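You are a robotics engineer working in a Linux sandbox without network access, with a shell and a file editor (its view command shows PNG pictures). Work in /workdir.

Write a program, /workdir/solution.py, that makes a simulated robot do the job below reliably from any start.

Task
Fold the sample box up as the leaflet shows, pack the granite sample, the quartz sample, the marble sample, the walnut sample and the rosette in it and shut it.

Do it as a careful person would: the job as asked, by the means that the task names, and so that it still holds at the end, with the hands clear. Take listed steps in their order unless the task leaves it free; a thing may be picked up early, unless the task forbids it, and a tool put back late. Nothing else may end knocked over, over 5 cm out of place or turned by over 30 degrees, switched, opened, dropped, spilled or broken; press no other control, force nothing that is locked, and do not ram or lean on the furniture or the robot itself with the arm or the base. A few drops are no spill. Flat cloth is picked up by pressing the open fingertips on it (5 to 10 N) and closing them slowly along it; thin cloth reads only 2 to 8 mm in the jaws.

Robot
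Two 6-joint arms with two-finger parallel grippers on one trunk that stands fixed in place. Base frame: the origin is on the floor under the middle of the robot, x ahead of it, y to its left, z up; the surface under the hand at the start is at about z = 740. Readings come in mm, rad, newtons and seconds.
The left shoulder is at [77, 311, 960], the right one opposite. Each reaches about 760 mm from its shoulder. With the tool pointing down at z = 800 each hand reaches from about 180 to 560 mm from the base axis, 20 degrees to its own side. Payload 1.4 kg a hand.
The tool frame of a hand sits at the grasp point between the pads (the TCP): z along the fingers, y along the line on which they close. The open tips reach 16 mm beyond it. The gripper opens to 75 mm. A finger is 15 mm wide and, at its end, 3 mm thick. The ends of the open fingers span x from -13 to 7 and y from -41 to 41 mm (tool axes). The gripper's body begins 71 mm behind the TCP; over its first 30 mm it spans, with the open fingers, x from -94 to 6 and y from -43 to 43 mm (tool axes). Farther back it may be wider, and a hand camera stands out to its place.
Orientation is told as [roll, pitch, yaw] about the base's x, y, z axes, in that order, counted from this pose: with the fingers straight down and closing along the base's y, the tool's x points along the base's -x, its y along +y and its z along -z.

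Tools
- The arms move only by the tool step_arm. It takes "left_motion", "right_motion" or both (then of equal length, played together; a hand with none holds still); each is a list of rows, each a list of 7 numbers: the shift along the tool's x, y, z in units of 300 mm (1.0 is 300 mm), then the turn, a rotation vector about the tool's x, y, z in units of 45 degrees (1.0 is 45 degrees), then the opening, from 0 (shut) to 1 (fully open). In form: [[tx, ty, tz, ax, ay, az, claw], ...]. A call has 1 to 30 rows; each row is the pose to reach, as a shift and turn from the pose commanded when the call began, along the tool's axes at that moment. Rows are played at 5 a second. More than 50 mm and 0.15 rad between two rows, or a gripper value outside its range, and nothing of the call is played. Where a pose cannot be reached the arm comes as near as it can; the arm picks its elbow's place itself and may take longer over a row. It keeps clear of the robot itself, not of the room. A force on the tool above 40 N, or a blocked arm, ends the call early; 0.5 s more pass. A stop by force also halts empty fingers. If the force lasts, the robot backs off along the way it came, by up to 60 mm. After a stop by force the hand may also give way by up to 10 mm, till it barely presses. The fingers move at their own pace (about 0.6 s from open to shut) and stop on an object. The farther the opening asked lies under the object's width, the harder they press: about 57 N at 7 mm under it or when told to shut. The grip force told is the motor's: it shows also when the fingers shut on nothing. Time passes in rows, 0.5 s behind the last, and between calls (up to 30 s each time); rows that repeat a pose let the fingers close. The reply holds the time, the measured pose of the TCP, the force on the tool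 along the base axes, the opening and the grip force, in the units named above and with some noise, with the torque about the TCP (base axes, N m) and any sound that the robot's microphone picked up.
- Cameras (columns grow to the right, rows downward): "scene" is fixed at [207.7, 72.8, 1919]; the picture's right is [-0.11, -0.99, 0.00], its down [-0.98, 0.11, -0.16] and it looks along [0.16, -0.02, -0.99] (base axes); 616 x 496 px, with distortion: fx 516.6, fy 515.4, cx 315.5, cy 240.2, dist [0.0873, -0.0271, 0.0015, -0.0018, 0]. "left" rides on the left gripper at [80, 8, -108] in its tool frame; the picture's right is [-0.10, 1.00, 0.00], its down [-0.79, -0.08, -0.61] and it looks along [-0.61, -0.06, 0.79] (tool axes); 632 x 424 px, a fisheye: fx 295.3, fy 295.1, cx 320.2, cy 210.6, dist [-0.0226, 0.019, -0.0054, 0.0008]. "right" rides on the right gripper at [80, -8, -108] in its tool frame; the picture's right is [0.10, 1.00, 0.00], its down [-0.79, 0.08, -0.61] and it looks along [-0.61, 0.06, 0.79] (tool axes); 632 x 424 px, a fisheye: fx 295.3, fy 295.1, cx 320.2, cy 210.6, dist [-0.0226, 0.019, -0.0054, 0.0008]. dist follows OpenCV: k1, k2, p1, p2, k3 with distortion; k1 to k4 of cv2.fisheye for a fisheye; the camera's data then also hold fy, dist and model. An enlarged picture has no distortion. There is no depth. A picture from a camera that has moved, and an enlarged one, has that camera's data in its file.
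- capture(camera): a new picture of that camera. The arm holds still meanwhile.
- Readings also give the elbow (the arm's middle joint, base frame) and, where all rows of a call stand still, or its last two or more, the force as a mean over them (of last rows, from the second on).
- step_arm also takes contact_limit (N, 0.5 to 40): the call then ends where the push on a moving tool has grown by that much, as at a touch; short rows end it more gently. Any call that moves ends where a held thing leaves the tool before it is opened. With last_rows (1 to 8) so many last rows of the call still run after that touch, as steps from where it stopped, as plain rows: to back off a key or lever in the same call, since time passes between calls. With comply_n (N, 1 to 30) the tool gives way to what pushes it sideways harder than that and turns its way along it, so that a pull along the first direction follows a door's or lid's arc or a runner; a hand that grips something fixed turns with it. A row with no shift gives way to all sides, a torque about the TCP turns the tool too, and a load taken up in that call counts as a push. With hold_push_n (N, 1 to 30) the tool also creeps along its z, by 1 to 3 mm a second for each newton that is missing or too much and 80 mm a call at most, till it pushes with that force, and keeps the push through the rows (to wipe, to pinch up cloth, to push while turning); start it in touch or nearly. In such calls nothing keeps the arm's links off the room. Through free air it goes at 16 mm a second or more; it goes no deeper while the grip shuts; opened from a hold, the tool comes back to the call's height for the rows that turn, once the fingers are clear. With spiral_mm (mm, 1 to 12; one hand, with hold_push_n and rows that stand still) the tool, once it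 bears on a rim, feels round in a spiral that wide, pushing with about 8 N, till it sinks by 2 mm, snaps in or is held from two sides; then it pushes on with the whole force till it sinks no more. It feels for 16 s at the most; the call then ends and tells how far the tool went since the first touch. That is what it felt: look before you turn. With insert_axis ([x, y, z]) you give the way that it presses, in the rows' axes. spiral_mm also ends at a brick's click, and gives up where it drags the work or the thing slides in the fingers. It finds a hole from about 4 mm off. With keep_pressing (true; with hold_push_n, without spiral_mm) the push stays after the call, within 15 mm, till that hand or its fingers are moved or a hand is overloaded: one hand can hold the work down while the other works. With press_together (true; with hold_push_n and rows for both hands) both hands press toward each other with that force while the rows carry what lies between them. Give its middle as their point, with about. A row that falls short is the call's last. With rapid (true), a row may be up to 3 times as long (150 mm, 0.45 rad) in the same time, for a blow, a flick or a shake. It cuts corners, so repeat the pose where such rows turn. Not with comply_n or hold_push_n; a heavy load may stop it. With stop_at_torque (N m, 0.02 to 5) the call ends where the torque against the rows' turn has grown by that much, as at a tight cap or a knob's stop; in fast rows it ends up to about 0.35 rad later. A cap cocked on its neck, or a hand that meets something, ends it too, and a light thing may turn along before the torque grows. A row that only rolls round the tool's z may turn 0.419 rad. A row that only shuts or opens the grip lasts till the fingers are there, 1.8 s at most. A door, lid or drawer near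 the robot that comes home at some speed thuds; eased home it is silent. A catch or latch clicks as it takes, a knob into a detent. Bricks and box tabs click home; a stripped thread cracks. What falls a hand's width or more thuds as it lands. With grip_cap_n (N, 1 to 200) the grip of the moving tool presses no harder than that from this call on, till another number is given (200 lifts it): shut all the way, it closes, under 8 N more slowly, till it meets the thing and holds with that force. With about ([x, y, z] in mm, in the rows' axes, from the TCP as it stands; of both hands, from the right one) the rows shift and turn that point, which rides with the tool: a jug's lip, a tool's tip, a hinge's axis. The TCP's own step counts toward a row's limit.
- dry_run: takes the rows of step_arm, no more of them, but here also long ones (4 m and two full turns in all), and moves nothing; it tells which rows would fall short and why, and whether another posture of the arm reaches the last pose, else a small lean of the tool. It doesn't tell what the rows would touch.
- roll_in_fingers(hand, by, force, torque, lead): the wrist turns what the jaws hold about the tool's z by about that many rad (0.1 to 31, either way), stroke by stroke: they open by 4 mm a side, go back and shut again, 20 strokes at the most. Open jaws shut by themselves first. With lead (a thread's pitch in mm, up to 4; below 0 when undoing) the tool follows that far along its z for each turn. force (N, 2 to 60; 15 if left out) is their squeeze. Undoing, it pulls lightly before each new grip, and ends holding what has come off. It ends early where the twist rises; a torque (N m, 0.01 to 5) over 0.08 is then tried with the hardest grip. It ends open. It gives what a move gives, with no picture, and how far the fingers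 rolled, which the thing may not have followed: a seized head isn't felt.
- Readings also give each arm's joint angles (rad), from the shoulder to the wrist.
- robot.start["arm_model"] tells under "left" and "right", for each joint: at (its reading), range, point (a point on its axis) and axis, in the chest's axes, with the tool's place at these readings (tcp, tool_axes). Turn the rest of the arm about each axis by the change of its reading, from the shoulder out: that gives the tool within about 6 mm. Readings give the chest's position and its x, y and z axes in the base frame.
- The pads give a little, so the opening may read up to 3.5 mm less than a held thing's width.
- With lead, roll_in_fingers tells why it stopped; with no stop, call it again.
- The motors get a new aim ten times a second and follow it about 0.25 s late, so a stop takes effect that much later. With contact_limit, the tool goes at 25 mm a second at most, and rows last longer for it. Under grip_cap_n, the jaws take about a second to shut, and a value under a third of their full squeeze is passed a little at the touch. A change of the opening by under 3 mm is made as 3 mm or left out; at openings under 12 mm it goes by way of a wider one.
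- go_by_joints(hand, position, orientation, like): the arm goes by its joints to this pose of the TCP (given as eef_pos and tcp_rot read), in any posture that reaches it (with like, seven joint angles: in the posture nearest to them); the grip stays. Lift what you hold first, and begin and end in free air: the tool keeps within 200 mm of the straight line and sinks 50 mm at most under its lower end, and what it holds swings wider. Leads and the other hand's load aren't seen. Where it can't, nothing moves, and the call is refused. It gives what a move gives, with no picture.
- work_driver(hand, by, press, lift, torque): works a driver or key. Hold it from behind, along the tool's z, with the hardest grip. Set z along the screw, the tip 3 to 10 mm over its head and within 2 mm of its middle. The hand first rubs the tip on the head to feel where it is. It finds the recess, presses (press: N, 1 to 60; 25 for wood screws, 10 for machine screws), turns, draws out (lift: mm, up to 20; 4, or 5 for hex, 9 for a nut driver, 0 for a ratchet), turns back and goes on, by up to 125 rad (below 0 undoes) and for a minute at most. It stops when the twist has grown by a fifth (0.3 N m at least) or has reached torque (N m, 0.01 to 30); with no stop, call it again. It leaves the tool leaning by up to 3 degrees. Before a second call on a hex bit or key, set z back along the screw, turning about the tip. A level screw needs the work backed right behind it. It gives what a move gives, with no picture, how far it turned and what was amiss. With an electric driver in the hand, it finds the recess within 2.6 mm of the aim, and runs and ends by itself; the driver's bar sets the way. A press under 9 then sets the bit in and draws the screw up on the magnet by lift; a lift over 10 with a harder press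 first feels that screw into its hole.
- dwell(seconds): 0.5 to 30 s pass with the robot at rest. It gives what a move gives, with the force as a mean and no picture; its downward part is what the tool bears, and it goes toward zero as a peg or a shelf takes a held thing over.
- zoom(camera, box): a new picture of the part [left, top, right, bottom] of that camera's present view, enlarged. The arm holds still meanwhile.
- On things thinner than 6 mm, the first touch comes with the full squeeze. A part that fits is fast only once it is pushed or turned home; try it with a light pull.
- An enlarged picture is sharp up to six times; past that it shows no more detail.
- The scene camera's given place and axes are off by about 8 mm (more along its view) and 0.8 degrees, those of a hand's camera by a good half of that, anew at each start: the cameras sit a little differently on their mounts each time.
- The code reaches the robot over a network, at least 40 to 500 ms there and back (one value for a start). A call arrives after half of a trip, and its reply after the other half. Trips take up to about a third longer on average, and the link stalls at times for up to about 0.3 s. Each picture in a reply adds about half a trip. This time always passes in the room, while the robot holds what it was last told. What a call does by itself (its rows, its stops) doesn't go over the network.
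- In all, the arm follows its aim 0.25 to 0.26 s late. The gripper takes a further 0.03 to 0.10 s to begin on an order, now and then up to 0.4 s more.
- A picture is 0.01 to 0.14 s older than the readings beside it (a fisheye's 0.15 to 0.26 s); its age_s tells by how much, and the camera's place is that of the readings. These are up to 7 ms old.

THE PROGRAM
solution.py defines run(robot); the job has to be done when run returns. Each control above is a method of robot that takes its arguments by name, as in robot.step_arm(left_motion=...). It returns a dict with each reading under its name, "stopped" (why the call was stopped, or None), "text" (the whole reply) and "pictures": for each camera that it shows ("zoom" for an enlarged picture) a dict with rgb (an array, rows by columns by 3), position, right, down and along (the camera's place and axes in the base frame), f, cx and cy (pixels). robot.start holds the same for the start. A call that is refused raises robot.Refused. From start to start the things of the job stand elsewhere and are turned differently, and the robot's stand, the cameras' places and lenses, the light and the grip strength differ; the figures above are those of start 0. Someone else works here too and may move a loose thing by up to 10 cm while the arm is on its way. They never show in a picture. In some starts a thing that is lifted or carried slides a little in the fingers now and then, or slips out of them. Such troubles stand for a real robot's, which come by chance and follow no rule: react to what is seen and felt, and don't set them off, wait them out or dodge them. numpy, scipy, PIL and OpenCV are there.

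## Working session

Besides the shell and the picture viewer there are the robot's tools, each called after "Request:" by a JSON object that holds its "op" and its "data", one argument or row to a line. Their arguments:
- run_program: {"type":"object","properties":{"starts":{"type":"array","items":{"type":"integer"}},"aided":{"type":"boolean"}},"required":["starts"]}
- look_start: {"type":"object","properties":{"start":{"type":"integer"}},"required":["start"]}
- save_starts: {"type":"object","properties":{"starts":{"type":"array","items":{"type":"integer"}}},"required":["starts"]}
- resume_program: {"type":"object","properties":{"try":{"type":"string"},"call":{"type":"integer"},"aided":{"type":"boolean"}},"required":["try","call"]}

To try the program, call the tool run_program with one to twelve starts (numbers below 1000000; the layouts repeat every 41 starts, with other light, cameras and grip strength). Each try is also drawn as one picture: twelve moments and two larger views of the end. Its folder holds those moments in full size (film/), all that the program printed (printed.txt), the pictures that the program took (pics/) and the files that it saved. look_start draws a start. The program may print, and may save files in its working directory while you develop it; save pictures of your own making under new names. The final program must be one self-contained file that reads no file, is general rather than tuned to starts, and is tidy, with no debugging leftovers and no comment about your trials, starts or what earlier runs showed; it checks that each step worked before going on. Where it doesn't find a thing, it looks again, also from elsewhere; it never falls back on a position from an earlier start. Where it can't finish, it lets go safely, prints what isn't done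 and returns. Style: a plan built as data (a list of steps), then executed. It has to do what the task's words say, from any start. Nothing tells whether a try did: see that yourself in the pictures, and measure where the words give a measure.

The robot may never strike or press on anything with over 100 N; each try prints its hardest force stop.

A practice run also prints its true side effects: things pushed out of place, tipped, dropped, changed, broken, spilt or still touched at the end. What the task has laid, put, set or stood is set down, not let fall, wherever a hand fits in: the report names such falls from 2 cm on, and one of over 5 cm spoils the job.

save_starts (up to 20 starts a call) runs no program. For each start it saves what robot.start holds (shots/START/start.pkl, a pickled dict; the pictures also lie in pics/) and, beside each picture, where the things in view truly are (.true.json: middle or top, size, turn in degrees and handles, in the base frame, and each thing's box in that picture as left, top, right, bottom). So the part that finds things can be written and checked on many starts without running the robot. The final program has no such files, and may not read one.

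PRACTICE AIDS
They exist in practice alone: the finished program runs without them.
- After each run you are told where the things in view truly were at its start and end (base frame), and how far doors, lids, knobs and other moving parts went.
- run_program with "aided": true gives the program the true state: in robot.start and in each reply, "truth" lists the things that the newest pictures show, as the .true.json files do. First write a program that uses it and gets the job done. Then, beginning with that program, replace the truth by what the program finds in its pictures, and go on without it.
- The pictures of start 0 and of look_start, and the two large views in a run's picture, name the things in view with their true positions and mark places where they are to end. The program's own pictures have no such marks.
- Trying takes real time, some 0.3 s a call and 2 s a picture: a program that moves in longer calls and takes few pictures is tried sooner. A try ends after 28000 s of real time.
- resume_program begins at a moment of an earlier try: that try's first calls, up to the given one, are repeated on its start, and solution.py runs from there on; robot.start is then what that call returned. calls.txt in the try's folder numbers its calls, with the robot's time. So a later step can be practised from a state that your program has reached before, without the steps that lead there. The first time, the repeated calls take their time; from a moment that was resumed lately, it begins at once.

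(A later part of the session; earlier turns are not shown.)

```bash
cd /workdir; cat src/i_job.py
```

```text
# ----------------------------------------------------------------- the job

RAISED = 16.0    # a panel that stands off the table by this angle is easy to fork


class Job(Watch):
    coming, tried = (), 0    # the steps after this one, and the tries at it so far
    laden = None             # how and where the sample in hand was taken
    upset = False            # whether a try was broken off

    def hover(self, hand, stroke, alone=True):
        """Takes a hand to where a stroke begins and looks; tells whether the box is about where it was thought to be."""
        box, first = self.scene.box, stroke.keys()[0]
        there = self.travel(hand, box @ first.pose, first.gap)
        if there and self.glance(self.look(hand)):
            return True
        self.inspect(hand, alone=alone)
        return differ(box, self.scene.box) < 20 and self.travel(hand, self.scene.box @ first.pose, first.gap)

    def play(self, hand, way, box=None, cap=200):
        return self.body.move({hand: way}, box or self.scene.box, grip_cap_n=cap)

    def tip(self, hand, box, finger=0):
        """Where a fingertip, or the middle between the two, is in the frame of the box."""
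        arm = self.arms[hand]
        return box.inv() @ (arm.pose @ (TIP + vec(0, finger * arm.width / 2, 0)))

    def let_go(self):
        """Takes both hands off the work and to their rests, whatever they were doing."""
        self.body.wait(0.6)
        for arm in self.arms.values():
            arm.aim_at_reading()
            arm.in_doubt = True
        if self.laden:
            self.put_back()
        for hand, arm in self.arms.items():
            if arm.pose.p[2] < TABLE_Z + 90:
                self.play(hand, [To(gap=max(arm.gap, 30), rows=3), To(arm.pose.shifted(70 * UP), speed=80)], Pose())
        self.park()

    def attend(self, step, coming):
        """Works at a step till it is done or its tries are used up; tells whether it is done well enough to go on."""
        self.coming, self.scene.refused = coming, []
        for self.tried in range(step.tries):
            try:
                if self.upset:
                    self.let_go()
                    self.inspect("right", {}, step.leaves)
                self.upset = False
                if step.done(self.scene):
                    break
                self.take_on(step)
            except self.faults as fault:
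                print(f"{step.title}: {fault}")
                self.upset = True
        return not self.upset and step.done(self.scene, 6)

    def take_on(self, step):
        step.do(self, step)

    # Making room

    def carry(self, hand, handle, boxes):
        self.park(OTHER[hand])
        if not self.hover(hand, handle):
            return False
        end = boxes[-1]
        way = [to.placed(self.scene.box) for to in handle.land()] + [handle.bear().placed(box) for box in boxes[1:]]
        stop = self.play(hand, way + [handle.at(rows=3).placed(end)], Pose())
        held = self.arms[hand].pose @ handle.at().pose.inv()
        self.scene.box = on_table(*held.p[:2], held.yaw())
        self.play(hand, handle.leave())
        self.inspect(hand)
        return not stop and differ(end, self.scene.box) < 30

    def clear_away(self):
        """Draws one of the samples that lie nearest to the box away from it."""
        scene = self.scene
        nearest = sorted(scene.samples, key=lambda name: norm(scene.box @ card_points(scene.angles) - scene.samples[name].p).min())
        return any(self.slide(name, scene.samples[name].p[1] + 120) for name in nearest)

    def arrange(self, step, berths=None):
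        """Finds a hand with room for the step, carrying the box where it must."""
        scene, berths = self.scene, berths or {}
        for attempt in range(6):
            act = step.act(scene.angles)
            cast = scene.cast(act, scene.box)
            crowds = attempt == 0 and any(scene.berth(name, scene.box) < least for name, least in berths.items())
            if cast.score > (9 if attempt == 0 else -5) and cast.room > 7 and not crowds:
                break
            handles = scene.handles() or cast.room <= TIGHT and Drag.kinds()
            legs = handles and scene.carrying(handles, act, self.wishes(step), berths)
            if legs:
                all(self.carry(*leg) for leg in legs)
            elif cast.room > TIGHT or not self.clear_away():
                break
        else:
            cast = scene.cast(step.act(scene.angles), scene.box)
        if cast.room <= 0:
            raise Trouble("no hand has room for it")
        return cast

    def wishes(self, step):
        angles, acts = self.scene.angles, []
        for before, after in zip([step] + self.coming, self.coming[:3]):
            angles = {**angles, **before.leaves}
            acts.append(after.act(angles))
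        return acts

    def begin(self, step):
        """Has the helping hand hold the box and the main hand hover; gives the main hand and the strokes."""
        for _ in range(4):
            cast = self.arrange(step)
            hand, helper = cast.hand, OTHER[cast.hand]
            strokes = [kinds[i] for kinds, i in zip(step.kinds(self.scene.angles), cast.picks)]
            if len(strokes) == 1:
                self.park(helper)
                if self.hover(hand, strokes[0]):
                    return hand, strokes
                continue
            self.park(hand)
            if self.hover(helper, strokes[1]):
                box, (near, *down) = self.scene.box, strokes[1].land()
                self.play(helper, down, self.home_in(helper, near, box))
                if self.hover(hand, strokes[0], False):
                    return hand, strokes
                self.play(helper, strokes[1].leave(), box)
        raise Trouble("the box does not stay in its place")

    def finish(self, step, hand, stroke, holder=None):
        self.play(hand, stroke.leave())
        if holder:
            self.play(OTHER[hand], holder.leave())
        self.inspect(hand, step.leaves)

    def home_in(self, hand, to, frame, cap=200):
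        """Plays a waypoint and makes up for the level miss that the joints' friction leaves; gives the frame that does so."""
        goal = frame @ to.pose.p
        for _ in range(3):
            self.play(hand, [to, To(rows=2)], frame, cap)
            miss = (goal - self.arms[hand].pose.p) * (1, 1, 0)
            if not 1.2 < norm(miss) < 9:
                break
            frame = frame.shifted(0.7 * miss)
        return frame

    # Folding

    def flip(self, step):
        """Pinches a flat panel by its edge and rolls it off the table."""
        hand, (flip,) = self.begin(step)
        roll, before = 0, self.scene.angles[flip.touches[0]]
        flip.pin_back(12 * (self.scene.slips % 2) * ("side" in flip.touches[0]))
        stop = self.play(hand, flip.land()) or self.play(hand, [To(gap=0)], cap=flip.SQUEEZE)
        if not stop and flip.gripped(self.arms[hand].width):
            for k in (1, 2):
                stop = stop or self.play(hand, flip.roll(roll, k * flip.ROLL / 2), cap=flip.SQUEEZE + k % 2)
                roll = roll if stop else k * flip.ROLL / 2
        self.play(hand, flip.leave(roll))
        self.inspect(hand, step.leaves)
        self.scene.slips = self.scene.slips + 1 if self.scene.angles[flip.touches[0]] < min(before + 5, RAISED) else 0

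    def crease(self, step):
        """Forks a panel, bends it over, holds it there till the crease has set and lets it spring back."""
        hand, strokes = self.begin(step)
        if not self.play(hand, strokes[0].fork() + strokes[0].bend()):
            self.body.wait(4)
        self.finish(step, hand, *strokes)

    def bend(self, step):
        """Creases a panel; one that lies too low for the fork is first raised further."""
        low = self.scene.angles[step.panel] < (22 if self.tried % 2 else RAISED - 3.5)
        return self.flip(step.start) if low else self.crease(step)

    def flatten(self, step):
        """Lays a wing over; one that leans out too far for that is first bent again."""
        return self.crease(step) if step.start.done(self.scene) else self.bend(step.start)

    def back_up(self, hand, roll, gap, load):
        """Plays a waypoint of the beak and moves its aim till the backing fingertip holds the wall upright."""
        for _ in range(4):
            if self.play(hand, [roll.beak(gap, load)]):
                return False
            miss = -84 - self.tip(hand, self.scene.box, roll.side)[1]
            if abs(miss) < 2.5:
                return True
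            roll.lead = np.clip(roll.lead + 0.8 * miss, -14, 14)
        return False

    def stand_wall(self, hand, roll):
        """Stands the front wall up and takes it and the inner wall between the fingers."""
        return (not self.play(hand, roll.land() + roll.stand()) and self.back_up(hand, roll, 70, 0)
                and not self.play(hand, [roll.beak(*how) for how in ((48, 0), (36, 0.25), (24, 0.45), (24, 0.6))])
                and any(self.back_up(hand, roll, 24, load) for load in (0.8, 0.6))
                and self.arms[hand].width < 32 and abs(self.tip(hand, self.scene.box, roll.side)[2] - 38) < 11)

    def reach(self, hand, stroke):
        first = stroke.keys()[0]
        self.travel(hand, self.scene.box @ first.pose, first.gap)

    def roll(self, step):
        """One hand holds the front wall upright while the other tucks the ears behind it; then the inner wall goes over them."""
        hand, (roll, holder, *pinches, second, prop) = self.begin(step)
        first, helper = next(pinch for pinch in pinches if pinch.name != second.name), OTHER[hand]
        if not self.stand_wall(hand, roll):
            self.play(hand, [roll.beak(OPEN, 0)] + (roll.land() + roll.stand())[::-1])
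            self.play(helper, holder.leave())
            self.inspect(hand, {name: self.scene.angles[name] for name in ("front wall", "wall top", "inner wall")})
            return
        self.play(helper, holder.leave())
        sprung = {name: self.scene.angles[name] for name in step.leaves}
        self.scene.angles.update(roll.moves)
        self.reach(helper, first)
        self.play(helper, first.land())
        self.play(helper, first.leave())
        self.reach(helper, second)
        self.play(helper, second.land(10))
        roll.lead = 0
        self.play(hand, roll.roll())
        self.play(helper, second.leave())
        self.reach(helper, prop)
        self.play(helper, prop.fork() + prop.bend())
        self.latch(hand, roll)
        self.play(helper, prop.leave())
        self.play(hand, roll.leave())
        self.inspect(hand, sprung, {**sprung, "front wall": 54, "wall top": 30}, step.leaves)

    def latch(self, hand, roll):
        """Pushes the inner wall down and its tabs into their slots."""
        height, self.body.heard = 60, ""
        for press in (16, 24, 24) + (30,) * 11:
            self.play(hand, [roll.push(height - 5, press), To(rows=2)])
            self.body.wait(1)
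            height = self.tip(hand, self.scene.box, -roll.side)[2]
            if height < 35:
                break
        self.press_home(hand, roll)

    def press_home(self, hand, roll):
        """Squeezes the wall and presses on its top by turns, till both tabs have clicked."""
        self.play(hand, [roll.palm(0, 22, rows=6)])
        for _ in range(16):
            self.play(hand, [To(rows=1)])
            self.play(hand, [roll.palm(0, 30)], cap=7)
            self.body.wait(3.5)
            self.scene.tabs_home = self.body.heard.count("click") > 1
            if self.scene.tabs_home:
                break

    def press(self, step):
        hand, (press,) = self.begin(step)
        if not self.play(hand, press.land()):
            self.press_home(hand, press)
        self.finish(step, hand, press)

    # Packing

    def note_place(self, name, place):
        """Keeps where a sample is: in the box's frame if it is in the box."""
        scene = self.scene
        scene.samples.pop(name, None)
        scene.packed.pop(name, None)
        if place and place.p[2] > TABLE_Z + 1:
            scene.packed[name] = scene.box.inv() @ place
        elif place:
            scene.samples[name] = place

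    def reach_for(self, hand, name, stroke):
        """Takes a hand to where a stroke on a sample begins and looks; gives the sample's pose if it is still about there."""
        place, first = self.scene.whereabouts()[name], stroke.keys()[0]
        self.park(OTHER[hand])
        there = self.travel(hand, place @ first.pose, first.gap)
        seen = self.spot([self.look(hand)], name, place)
        self.note_place(name, seen)
        return seen if there else None

    def search(self, name):
        """Looks for a sample on the table and then in the box, on its floor and on the others."""
        self.hunt()
        if name not in self.scene.samples:
            sights = self.inspect("left", {}, {})
            for height in (CARD, CARD + 20):
                if name not in self.scene.packed:
                    self.note_place(name, self.spot(sights, name, self.scene.box.shifted(height * UP), 72, 90))

    def slide(self, name, least_y=-999):
        way = self.scene.sliding(name, least_y)
        if way is None:
            return False
        hand, slide = way
        place = self.reach_for(hand, name, slide)
        if place:
            self.play(hand, slide.draw(), place)
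            self.play(hand, slide.leave(), place)
            self.note_place(name, self.spot([self.look(hand)], name, place @ Pose(slide.way * slide.length), 32, 45))
        if name not in self.scene.samples:
            self.hunt()
        return True

    def pack(self, step):
        name, scene = step.sample, self.scene
        if name not in scene.whereabouts():
            return self.search(name)
        self.arrange(step)
        grips = self.make_room(step) if name in scene.whereabouts() else None
        if grips and self.pick_up(name, grips[0]):
            self.set_down(name, grips[1])

    def make_room(self, step):
        """The grips for a sample; if there are none, it is drawn to a handier place or the box is taken from its side."""
        name, scene = step.sample, self.scene
        for berth in (50, 90, 130):
            grips = scene.grips(name)
            if grips or name not in scene.samples or self.slide(name):
                return grips
            self.arrange(step, {name: berth})
        self.clear_away()

    def holds(self, take):
        return -4 < self.arms["left"].width - take.width < 2

    def pick_up(self, name, take):
        place = self.reach_for("left", name, take)
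        if not place:
            return False
        self.note_place(name, None)
        self.laden = take, self.home_in("left", take.at(26, take.wide), place)
        self.play("left", [take.at(0, take.wide, speed=80), take.at(0, take.width + 6, rows=2)], self.laden[1])
        self.play("left", [To(gap=0), take.at(0), To(rows=2)], self.laden[1], take.FORCE)
        if self.holds(take):
            self.play("left", [take.at(68, speed=100)], self.laden[1], take.FORCE)
        if not self.holds(take):
            self.put_back()
            self.note_place(name, place)
        return bool(self.laden)

    def put_back(self):
        """Lets go of a sample where it was taken."""
        (take, place), self.laden = self.laden, None
        if self.arms["left"].width > 30:
            if norm((place @ take.grip.p - self.arms["left"].goal.p)[:2]) > 10:
                self.travel("left", place @ take.at(68).pose, laden=True)
            self.play("left", [take.at(0, speed=80)], place, take.FORCE)
        self.play("left", [To(gap=take.wide, rows=3), take.at(68, take.wide)], place)

    def set_down(self, name, put):
        scene, arm = self.scene, self.arms["left"]
        for _ in range(3):
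            self.travel("left", scene.box @ put.keys()[0].pose, laden=True)
            sight = self.look("left")
            if not self.holds(put) or self.glance(sight):
                break
            self.inspect("right", alone=False)
        else:
            return self.put_back()
        if self.holds(put):
            self.grip_as_seen(sight, name, put)
            frame = self.home_in("left", put.at(26, speed=100), scene.box, put.FORCE)
            self.play("left", [put.at(8, speed=60), put.at(-2, speed=40), To(rows=2)], frame, put.FORCE)
        self.laden = None
        if not self.holds(put):
            return self.play("left", [put.at(75, put.width)])
        lies = arm.pose @ put.grip.inv() @ put.place
        self.play("left", [put.at(0, put.width + 7, rows=3), put.at(25, put.width + 7, speed=80), put.at(75, put.width)], frame)
        sight, meant = self.look("left"), scene.box @ put.place
        seen = self.spot([sight], name, meant)
        if seen and norm(seen.p - meant.p) < 15:
            self.note_place(name, on_table(*lies.p[:2], lies.yaw()).shifted(put.place.p[2] * UP))

    def grip_as_seen(self, sight, name, put):
        """Makes up for how a sample has slid or tipped in the fingers."""
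        meant = sight.arm.pose @ put.grip.inv() @ put.place
        shape = BlockShape(name, None, meant @ Pose(-TABLE_Z * UP))
        along, tip = (0, 4) if PLACES[name][2] == "y" else (1, 5)
        states, doubt = around(np.zeros(6), (along, 15, 3), (3, 9, 3), (tip, 24, 6)), np.full(6, 0.8)
        doubt[[along, 3, tip]] = 4, 2, 4
        state = states[(scores([sight], shape, states, 2) - unlikely(states, doubt).sum(1)).argmax()]
        state = polish([sight], shape, state, state, doubt)[0]
        merit, shown = borne_out([sight], shape, state)
        if merit.sum() > 0.4 * (3 + shown.sum()):
            put.grip = put.place @ (shape.frame @ state_poses(state)).inv() @ sight.arm.pose

    # Shutting

    def bear_on_wall(self, hand, guide):
        """Tells whether the fingertips bear on the top of the front wall; where they have slid off it, they try again."""
        for _ in range(3):
            _, y, z = self.tip(hand, self.scene.box)
            if z > 47:
                break
            self.play(hand, [guide.at(y, z, rows=2), guide.at(y, 70)])
            guide.lead[1] += 2.5 * np.sign(guide.TOP - y)
            self.play(hand, guide.land())
        guide.lead = np.zeros(3)
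        return self.tip(hand, self.scene.box)[2] > 47

    def lower_lid(self, hand, swing, opening, within):
        """Presses on the lid, as hard as it takes to bring it to a slope; tells whether it came there."""
        for _ in range(7):
            if self.play(hand, swing.lower(opening)):
                return False
            miss = swing.opening(self.tip(hand, self.scene.box)) - opening
            if abs(miss) < within:
                return True
            swing.firmer += np.clip(0.09 * miss, -0.8, 0.8)
        return abs(miss) < 2 * within

    def tuck(self, hand, swing, guide, deeper):
        """Pushes the flap in over the front wall and the lid down after it; tells whether the flap has gone in."""
        helper, box = OTHER[hand], self.scene.box
        for _ in range(4):
            self.body.move({helper: [guide.push_in(deeper), To(rows=2)], hand: [swing.hold()]}, box)
            miss = vec(guide.along, guide.IN + deeper, guide.HIGH) - self.tip(helper, box)
            if abs(miss[1]) < 2:
                break
            guide.lead += 0.9 * miss * (0, 1, 1)
        self.play(hand, swing.tuck())
        guide.lead = np.zeros(3)
        return -10 < swing.opening(self.tip(hand, box)) < 12

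    def shut(self, step):
        """One hand swings the lid over; the other holds the box and then pushes the flap in behind the front wall."""
        hand, (swing, guide) = self.begin(step)
        helper, sprung = OTHER[hand], {name: self.scene.angles[name] for name in step.leaves}
        if not self.bear_on_wall(helper, guide):
            self.play(helper, guide.leave())
            return self.inspect(hand)
        tucked, over = False, not self.play(hand, swing.fork() + swing.bend()) and self.lower_lid(hand, swing, 43, 3.5)
        for k, deeper in enumerate((2, 5, 8) if over else ()):
            self.play(helper, guide.make_way()[k > 0:])
            self.lower_lid(hand, swing, 33, 6)
            tucked = self.lower_lid(hand, swing, 24, 2.5) and self.tuck(hand, swing, guide, deeper)
            if tucked:
                break
        self.play(helper, guide.make_way()[1:] + guide.leave()[1:])
        if tucked:
            self.play(hand, swing.press())
        self.play(hand, swing.leave())
        self.inspect(hand, sprung, {"back wall": 86, "lid": 70, "lid flap": 76}, step.leaves)
```

```bash
cd /workdir; cat src/h_watch.py src/j_plan.py
```

```text
# ------------------------------------------------- moving about and looking

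def tilted(x, y, z, pitch, roll, spin):
    return Pose((x, y, z), rx(roll) @ ry(-pitch) @ rz(spin) @ TOOL_DOWN)


PARK = {"left": tilted(235, 480, 960, 0, 0, -50), "right": tilted(235, -480, 960, 0, 0, 50)}
OVERVIEWS = [[("right", tilted(250, -240, 1040, 10, 0, 0)), ("right", tilted(250, -160, 1080, 10, 15, -45)),
              ("left", tilted(250, 240, 1080, 20, 0, -45)), ("left", tilted(250, 0, 1080, 30, 0, 45))],
             [("left", tilted(250, 80, 1080, 10, -15, -45)), ("left", tilted(300, 200, 1040, 5, 0, 0)),
              ("right", tilted(250, -80, 1080, 10, 15, 90)), ("right", tilted(350, -80, 1080, 10, 15, 90))]]
POSE_DOUBT = vec(4, 4, 1.2, 1.5, 0.35, 0.35)
WANTED = np.r_[1.2, 1.2, 0.4, 3, 1, 1, np.full(len(JOINTED), 3.0)]    # the doubt that a good look leaves
SLIM = 15.0                                                            # an opening at which the fingers hide little


def differ(a, b):
    """How far the corners of the box lie apart at two poses."""
    return norm(a.p - b.p) + 2 * abs(wrap(a.yaw() - b.yaw()))


class Watch:
    """Takes the hands through free air and keeps the scene up to date."""

    def __init__(self, robot):
        self.body = Body(robot)
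        self.arms = self.body.arms
        self.scene = Scene(self.arms)
        self.shape = BoxShape(self.scene)
        self.lenses = {h: View(robot.start["pictures"][h]) for h in HANDS}
        self.doubt = np.full(len(JOINTED), 0.3)
        self.dice = np.random.default_rng(0)
        self.faults = Trouble, robot.Refused, ValueError, IndexError

    def way_room(self, hand, stops, gap, laden):
        """The room along a way by the joints, beyond what its two ends have."""
        scene, other = self.scene, self.arms[OTHER[hand]]
        stops = np.clip(stops, LOWEST + 1, HIGHEST - 1)
        q = np.concatenate([np.linspace(a, b, 10) for a, b in zip(stops, stops[1:])]) + self.arms[hand].offset
        tools, body = tool_at(hand, q), balls(hand, q)
        rooms = [apart(body, balls(other.name, other.q + other.offset)), (scene.off_furniture(body) - BALL_RADII).min(-1),
                 tools.p[:, 2] - TABLE_Z - 40]
        if scene.box:
            card = tools.inv().spread(scene.box @ card_points(scene.angles))
            rooms.append(off_hand(card, 50 if laden else gap).min(-1))
            if laden:
                rooms.append(outside(card, vec(-42, -30, -10), vec(42, 30, 22)).min(-1))
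        rooms = np.array(rooms)
        return (rooms - np.minimum(rooms[:, [0, -1]].min(1) - 3, 20)[:, None]).min()

    def travel(self, hand, goal, gap=None, laden=False):
        """Takes a hand through free air; tells whether it got there."""
        arm = self.arms[hand]
        gap = arm.gap if gap is None else gap
        start, end = arm.q_goal, arm.solve(goal)
        ways = [[end]]
        for height in (870, 930, 1000, 1080):
            first, last = (arm.solve(p.shifted(UP * max(0, height - p.p[2]))) for p in (arm.goal, goal))
            ways += [[first, last, end], [first, arm.solve(PARK[hand].shifted(UP * max(0, height - 960))), last, end]]
        ways = ways[:1] + ways[1::2] + ways[2::2]
        rooms = [self.way_room(hand, [start] + way, gap, laden) for way in ways]
        stop = self.body.move({hand: self.body.swing(hand, ways[np.argmax(np.minimum(rooms, 0))], gap) + [To(rows=2)]}, rapid=not laden)
        if not stop and (arm.in_doubt or norm(arm.pose.p - arm.goal.p) > 12):
            self.body.wait(0.6)
            arm.recover_aim()
            stop = self.body.move({hand: [To(goal, gap, rows=2)]})
        if stop or norm(arm.pose.p - arm.goal.p) > 12:
            self.scene.refused.append(goal)
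            return False
        return True

    def park(self, *hands):
        for hand in hands or HANDS:
            for _ in range(3):
                if norm(self.arms[hand].goal.p - PARK[hand].p) > 20:
                    self.travel(hand, PARK[hand])

    def look(self, hand):
        return Sight(self.body.robot.capture(camera=hand)["pictures"][hand], self.arms[hand], self.arms[OTHER[hand]])

    def look_from(self, hand, pose, gap=SLIM):
        self.travel(hand, pose, gap)
        self.body.wait(0.5)
        return self.look(hand)

    def tour(self, views, gap=SLIM):
        sights = []
        for hand, pose in views:
            self.park(OTHER[hand])
            sights.append(self.look_from(hand, pose, gap))
        return sights

    def viewpoints(self, hand, target, near, far):
        """Poses, drawn by lot, at which a hand has room and its camera has a point in view."""
        arm, other, u = self.arms[hand], self.arms[OTHER[hand]], self.dice.uniform(-1, 1, (6, 6000))
        R = rx(42 * u[0]) @ ry(42 * u[1]) @ rz(180 * u[2]) @ TOOL_DOWN
        rays = unit(np.c_[0.12 * u[3] - 0.32, 0.4 * u[4], np.ones(len(R))]) * np.interp(u[5], (-1, 1), (near, far))[:, None]
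        tools = Pose(target, R) @ Pose(-rays - arm.mount.p)
        q = joints_for(hand, tools)
        fit = np.flatnonzero((self.scene.arm_room(hand, q) > 10) & (tools.p[:, 2] > TABLE_Z + 90))[:400]
        tools, body, card = tools[fit], balls(hand, q[fit]), self.scene.box @ few_card_points(self.scene.angles)
        room = np.min([apart(body, balls(other.name, other.q + other.offset)), off_hand(tools.inv().spread(card), SLIM).min(-1),
                       (norm(body[:, :, None] - card).min(-1) - BALL_RADII).min(-1)], 0)
        return tools[np.flatnonzero(room > 25)[:250]]

    def view_from(self, hand, tools, gap):
        """The box's edge points as the camera would have them at these poses: their weights and the ways out."""
        arm, lens = self.arms[hand], self.lenses[hand]
        cameras = tools @ arm.mount
        points, _, out, kind = self.shape.outline(np.tile(box_state(self.scene), (len(tools.p), 1)), cameras.p, 2)
        seen = sample(past_gripper(lens, arm.mount, gap), lens.project(points, cameras[:, None])) * ~through(cameras.p[:, None], points, *CHEST)
        return seen * WEIGHT[kind] ** 2 / (2 + (norm(points - cameras.p[:, None]) / 280) ** 2), out

    # The first look round

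    def survey(self):
        """Finds the blank, the leaflet, the table and the samples, and calibrates the arms on the blank."""
        scene = self.scene
        for views in OVERVIEWS * 2:
            sights = self.tour(views, OPEN)
            scene.box, shots = find_blank(sights)
            if not shots:
                continue
            scene.leaflet = find_leaflet(sights, [s.clear_of(self.shape.hides) for s in sights])
            close = [sight for hand in HANDS for sight in self.tour(self.calibration_views(hand))]
            fits = [(sight.arm.name, sight.q, *fit_blank(sight, scene.box)) for sight in close]
            good = [fit[:4] for fit in fits if fit[4] > 60]
            scene.box, misses = calibrate(self.arms, shots + good, scene.box)
            if len(good) > 0.7 * len(close) and np.percentile(misses, 80) < 8:
                break
        else:
            raise Trouble("the flat box is not to be made out")
        for sight in sights + close:
            sight.place()
        scene.box = on_table(*scene.box.p[:2], scene.box.yaw())
        scene.leaflet = find_leaflet(sights, [s.clear_of(self.shape.hides) for s in sights])
        scene.corners = map_table(sights + close, [s.clear_of(self.shape.hides, scene.behind_leaflet) for s in sights + close])
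        scene.edge = scene.corners[0][0]
        self.hunt(sights + close)

    def calibration_views(self, hand):
        """Views of the blank from postures that differ as much as they can."""
        self.park(OTHER[hand])
        tools = self.viewpoints(hand, self.scene.box @ vec(0, 40, 0), 230, 420)
        weight = self.view_from(hand, tools, SLIM)[0].sum(1)
        tools = tools[weight > 0.7 * np.percentile(weight, 90)]
        q, picks = joints_for(hand, tools), [0]
        spaced = q / (q.std(0) + 8)
        for _ in range(8):
            picks.append(norm(spaced[:, None] - spaced[picks]).min(1).argmax())
        return [(hand, tools[i]) for i in sorted(set(picks[1:]), key=lambda i: q[i, 5])]

    # Following the box

    def vantage(self, hand, doubt, used):
        """The pose from which a hand's camera would tell most of what is in doubt, and how much doubt it would leave."""
        arm, state = self.arms[hand], box_state(self.scene)
        moved = self.shape.outline(state + np.r_[[0 * state], 0.01 * np.eye(len(state))], self.scene.box @ vec(9, 9, 900), 2)[0]
        shifts = np.clip((moved[1:] - moved[0]) / 0.01, -6, 6)
        share = (norm(shifts) * (doubt / WANTED)[:, None])[6:].sum(0) + 1e-6
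        tools = self.viewpoints(hand, (np.average(moved[0], 0, share) + moved[0].mean(0)) / 2, 250, 430)
        if not len(tools.p):
            return np.inf, hand, next(pose for h, pose in OVERVIEWS[len(used) % 2] if h == hand)
        weight, out = self.view_from(hand, tools, SLIM)
        J = np.einsum("knj,hnj->hnk", shifts, out)
        left = np.diagonal(np.linalg.inv(np.swapaxes(J * weight[..., None], 1, 2) @ J + np.diag(doubt ** -2.0)), 0, 1, 2)
        cost = (left / WANTED ** 2).sum(1) - weight.sum(1) / 20 + np.abs(joints_for(hand, tools) - arm.q_goal).sum(1) / 500
        cost += sum(3 * np.exp(-(norm((tools @ arm.mount.p) - sight.pose.p) / 110) ** 2) for sight in used)
        return cost.min(), hand, tools[cost.argmin()]

    def adopt(self, state, left):
        self.scene.box, self.doubt = on_table(*state[:3]), left[6:]
        self.scene.angles.update({name: angle if angle > 1.5 or name == "lid" else 0.0 for name, angle in zip(JOINTED, state[6:])})
        if latched(self.scene.angles):
            self.scene.angles.update(LATCHED)

    def guess(self, outcome):
        """The state that the box has if the work has left these angles, and the doubt about it."""
        angles = {**self.scene.angles, **outcome}
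        creep = np.array([25 if name in outcome else 3 if abs(angles[name]) > 3 else 0.8 for name in JOINTED])
        doubt = np.minimum(np.hypot(self.doubt, creep), np.where(creep > 3, 25, 5.9))
        doubt[[latched(angles) and name in LATCHED for name in JOINTED]] = 0.3
        return np.r_[state_of(self.scene.box), [angles[name] for name in JOINTED]], np.r_[POSE_DOUBT * (2, 2, 2, 1, 1, 1), doubt]

    def inspect(self, hand, *outcomes, alone=True):
        """Finds the box again after it was worked on. Each outcome has angles that the work may have left;
        the first is the one that takes most room."""
        outcomes, sights = outcomes or ({},), []
        if alone:
            self.park(OTHER[hand])
        guesses = [self.guess(outcome) for outcome in outcomes]
        self.scene.angles.update(outcomes[0])
        left, needed = guesses[0][1], [0, 1, 2] + [6 + JOINTED.index(name) for name in outcomes[0]]
        for attempt in range(7):
            _, hand, pose = min((self.vantage(h, left, sights) for h in (HANDS if alone and attempt else [hand])), key=lambda v: v[0])
            if alone:
                self.park(OTHER[hand])
            sights.append(self.look_from(hand, pose))
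            if len(sights) < min(len(outcomes), 2):
                continue
            state, left, share, _ = max((follow_box(sights[-2:], self.shape, *guess, NEARBY) for guess in guesses), key=lambda fit: fit[3])
            if share < 0.55:
                wider = np.r_[30, 30, 8, POSE_DOUBT[3:], np.full(len(JOINTED), 4.0 * attempt)]
                guesses = [(prior, np.maximum(doubt, wider)) for prior, doubt in guesses]
                left = guesses[0][1]
                if alone and attempt in (2, 4):
                    self.look_round(guesses, OVERVIEWS[attempt // 4])
                continue
            self.adopt(state, left)
            if (left[needed] < 1.7 * WANTED[needed]).all() or attempt > 1:
                return sights
        raise Trouble("the box is not to be made out")

    def look_round(self, guesses, views):
        """Looks the whole table over for the box and moves the guesses to where it is found."""
        sights = self.tour(views)
        state, _, share, _ = max((follow_box(sights, self.shape, *guess, ANYWHERE) for guess in guesses), key=lambda fit: fit[3])
        if share > 0.45:
            self.scene.box = on_table(*state[:3])
            for prior, _ in guesses:
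                prior[:3] = state[:3]

    def glance(self, sight):
        """Sets the box's pose right by a look from near by; tells whether it was about where it was thought to be."""
        state, _, share, _ = follow_box([sight], self.shape, box_state(self.scene), np.r_[POSE_DOUBT, np.clip(self.doubt, 0.5, 3)])
        if share > 0.5:
            self.scene.box = on_table(*state[:3])
        return share > 0.5

    # Following the samples

    def hunt(self, sights=()):
        """Looks the table over for the samples that are not packed."""
        scene, sights = self.scene, list(sights)
        names = [name for name in SAMPLES if name not in scene.packed]
        for views in [[]] * bool(sights) + OVERVIEWS:
            sights += self.tour(views)
            masks = [sight.clear_of(self.shape.hides, scene.behind_leaflet) for sight in sights]
            scene.samples = find_samples(sights, masks, scene.corners, names, self.shape.hides)
            if len(scene.samples) == len(names):
                return

    def spot(self, sights, name, place, far=16, turn=15):
        """The pose of a sample that is thought to lie near a place, or None."""
        others = [(self.scene.box @ p).p[:2] for n, p in self.scene.packed.items() if n != name and place.p[2] < TABLE_Z + 10]
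        shape = BlockShape(name, self.shape.hides, Pose(UP * (place.p[2] - TABLE_Z)))
        state, score, share = fit_block(sights, shape, state_of(place), far, turn, others)
        return on_table(*state[:3]).shifted(shape.frame.p) if share > 0.4 and score > 3 else None


# ---------------------------------------------------------------- the plan

class Step:
    """One step of the plan: what does it, its strokes (the main one first), the angles that it is to leave and the least ones."""

    vital = True      # whether the steps after it need it
    spare = False     # whether it only makes good what the steps before it may have left amiss

    def __init__(self, title, do, kinds, leaves, least, tries=4):
        self.title, self.do, self.kinds, self.leaves, self.least, self.tries = title, do, kinds, leaves, least, tries

    def act(self, angles):
        return Act(angles, *self.kinds(angles))

    def done(self, scene, margin=0):
        return all(scene.angles[name] >= angle - margin for name, angle in self.least.items())


class BendStep(Step):
    def __init__(self, title, panel, least, tops=(124,)):
        super().__init__(title, Job.bend, lambda angles: [Bend.kinds(panel, angles, tops)], {panel: 70}, {panel: least}, 8)
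        self.panel = panel
        self.start = Step(title, Job.flip, lambda angles: [Flip.kinds(panel, angles)], {panel: 18}, {panel: RAISED}, 12)


class RollStep(Step):
    def __init__(self):
        leaves = {**LATCHED, "back wall": 39, "right back ear": 85, "left back ear": 85}
        super().__init__("roll the inner wall in", Job.roll, self.strokes, leaves, {}, 6)

    @staticmethod
    def strokes(angles):
        right, left = (Pinch.kinds(side + " side", angles, (95,), (-50, -25, -10, 10, 25, 50)) for side in SIDES)
        return [Roll.kinds(angles), Hold.kinds((20, 40), 27), right, left, right + left, Prop.kinds(angles)]

    def done(self, scene, margin=0):
        return latched(scene.angles)


class PressStep(Step):
    vital, spare = False, True

    def __init__(self):
        super().__init__("press the tabs home", Job.press, lambda angles: [Press.kinds(angles)], {}, {}, 4)

    def done(self, scene, margin=0):
        return scene.tabs_home


class HeaveStep(Step):
    def __init__(self, least, spare=False):
        super().__init__("lift the back wall", Job.crease, lambda angles: [Heave.kinds(angles), Hold.kinds((-40, -10))],
                         {"back wall": 34}, {"back wall": least})
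        self.spare = spare


class PackStep(Step):
    vital = False

    def __init__(self, name):
        super().__init__(f"pack the {name}", Job.pack, lambda angles: [Put.kinds(name)], {}, {}, 12)
        self.sample = name

    def done(self, scene, margin=0):
        return self.sample in scene.packed if margin else scene.stowed(self.sample)


class ShutStep(Step):
    def __init__(self):
        super().__init__("shut the lid", Job.shut, lambda angles: [Swing.kinds(angles), Guide.kinds()],
                         {"back wall": 90, "lid": 91, "lid flap": 88}, {}, 5)

    def done(self, scene, margin=0):
        return scene.angles["back wall"] + scene.angles["lid"] > 176


def bend_steps(*how):
    step = BendStep(*how)
    return [step.start, step]


def wing_steps(name):
    start, bend = bend_steps(f"crease the {name}", name, 65)
    flatten = Step(f"crease the {name} well", Job.flatten, lambda angles: [Flatten.kinds(name)], {name: 95}, {name: 88}, 6)
    flatten.start = bend
    return [start, bend, flatten]


def ear_step(name):
    rest = 72 if "back" in name else 63
    return Step(f"fold the {name} in", Job.crease, lambda angles: [Twist.kinds(name, angles), Hold.kinds((-25, 0, 25))], {name: rest}, {name: rest - 5})


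def make_plan(sides):
    plan = []
    for side in sides:
        plan += bend_steps(f"fold the {side} side up", side + " side", 48, (124, 100))
    plan += [BendStep(f"crease the {side} side well", side + " side", 65) for side in sides]
    plan += bend_steps("crease the inner wall", "inner wall", 58)
    for side in sides:
        plan += wing_steps(side + " lid wing")
    plan += bend_steps("crease the lid flap", "lid flap", 60)
    plan += [ear_step(f"{side} {end} ear") for end in ("front", "back") for side in sides]
    plan += [HeaveStep(29),
             Step("fold the back wall up", Job.crease, lambda angles: [Shove.kinds(angles), Hold.kinds((-58, -45), 28)],
                  {"back wall": 44}, {"back wall": 40}),
             Step("fold the front wall up", Job.crease, lambda angles: [Raise.kinds(angles), Hold.kinds((10, 35))],
                  {"front wall": 36, "inner wall": 54}, {"front wall": 26}),
             RollStep(), PressStep(), HeaveStep(22, spare=True)]
    return plan + [PackStep(name) for name in SAMPLES] + [ShutStep()]


def side_order(scene):
    """The sides of the box, the one that the hands reach better first."""
    def ease(side):
        flip, bend = bend_steps("", side + " side", 0, (124, 100))
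        return min(scene.cast(flip.act(scene.angles), scene.box).score, scene.cast(bend.act({**scene.angles, **flip.leaves}), scene.box).score)

    return sorted(SIDES, key=ease, reverse=True)


def execute(job, plan):
    """Works through the plan; gives the steps that are not done."""
    undone = []
    for i, step in enumerate(plan):
        if not job.attend(step, [later for later in plan[i + 1:] if not later.spare]):
            if step.vital:
                return undone + plan[i:]
            undone.append(step)
    return undone


def work(job):
    try:
        job.survey()
        undone = execute(job, make_plan(side_order(job.scene)))
    except job.faults as fault:
        print(f"cannot begin: {fault}")
        undone = make_plan(list(SIDES))
    if undone:
        job.let_go()
        print("Not done: " + "; ".join(dict.fromkeys(step.title for step in undone)) + ".")
    else:
        job.park()
        print("The box is folded, packed and shut.")
```

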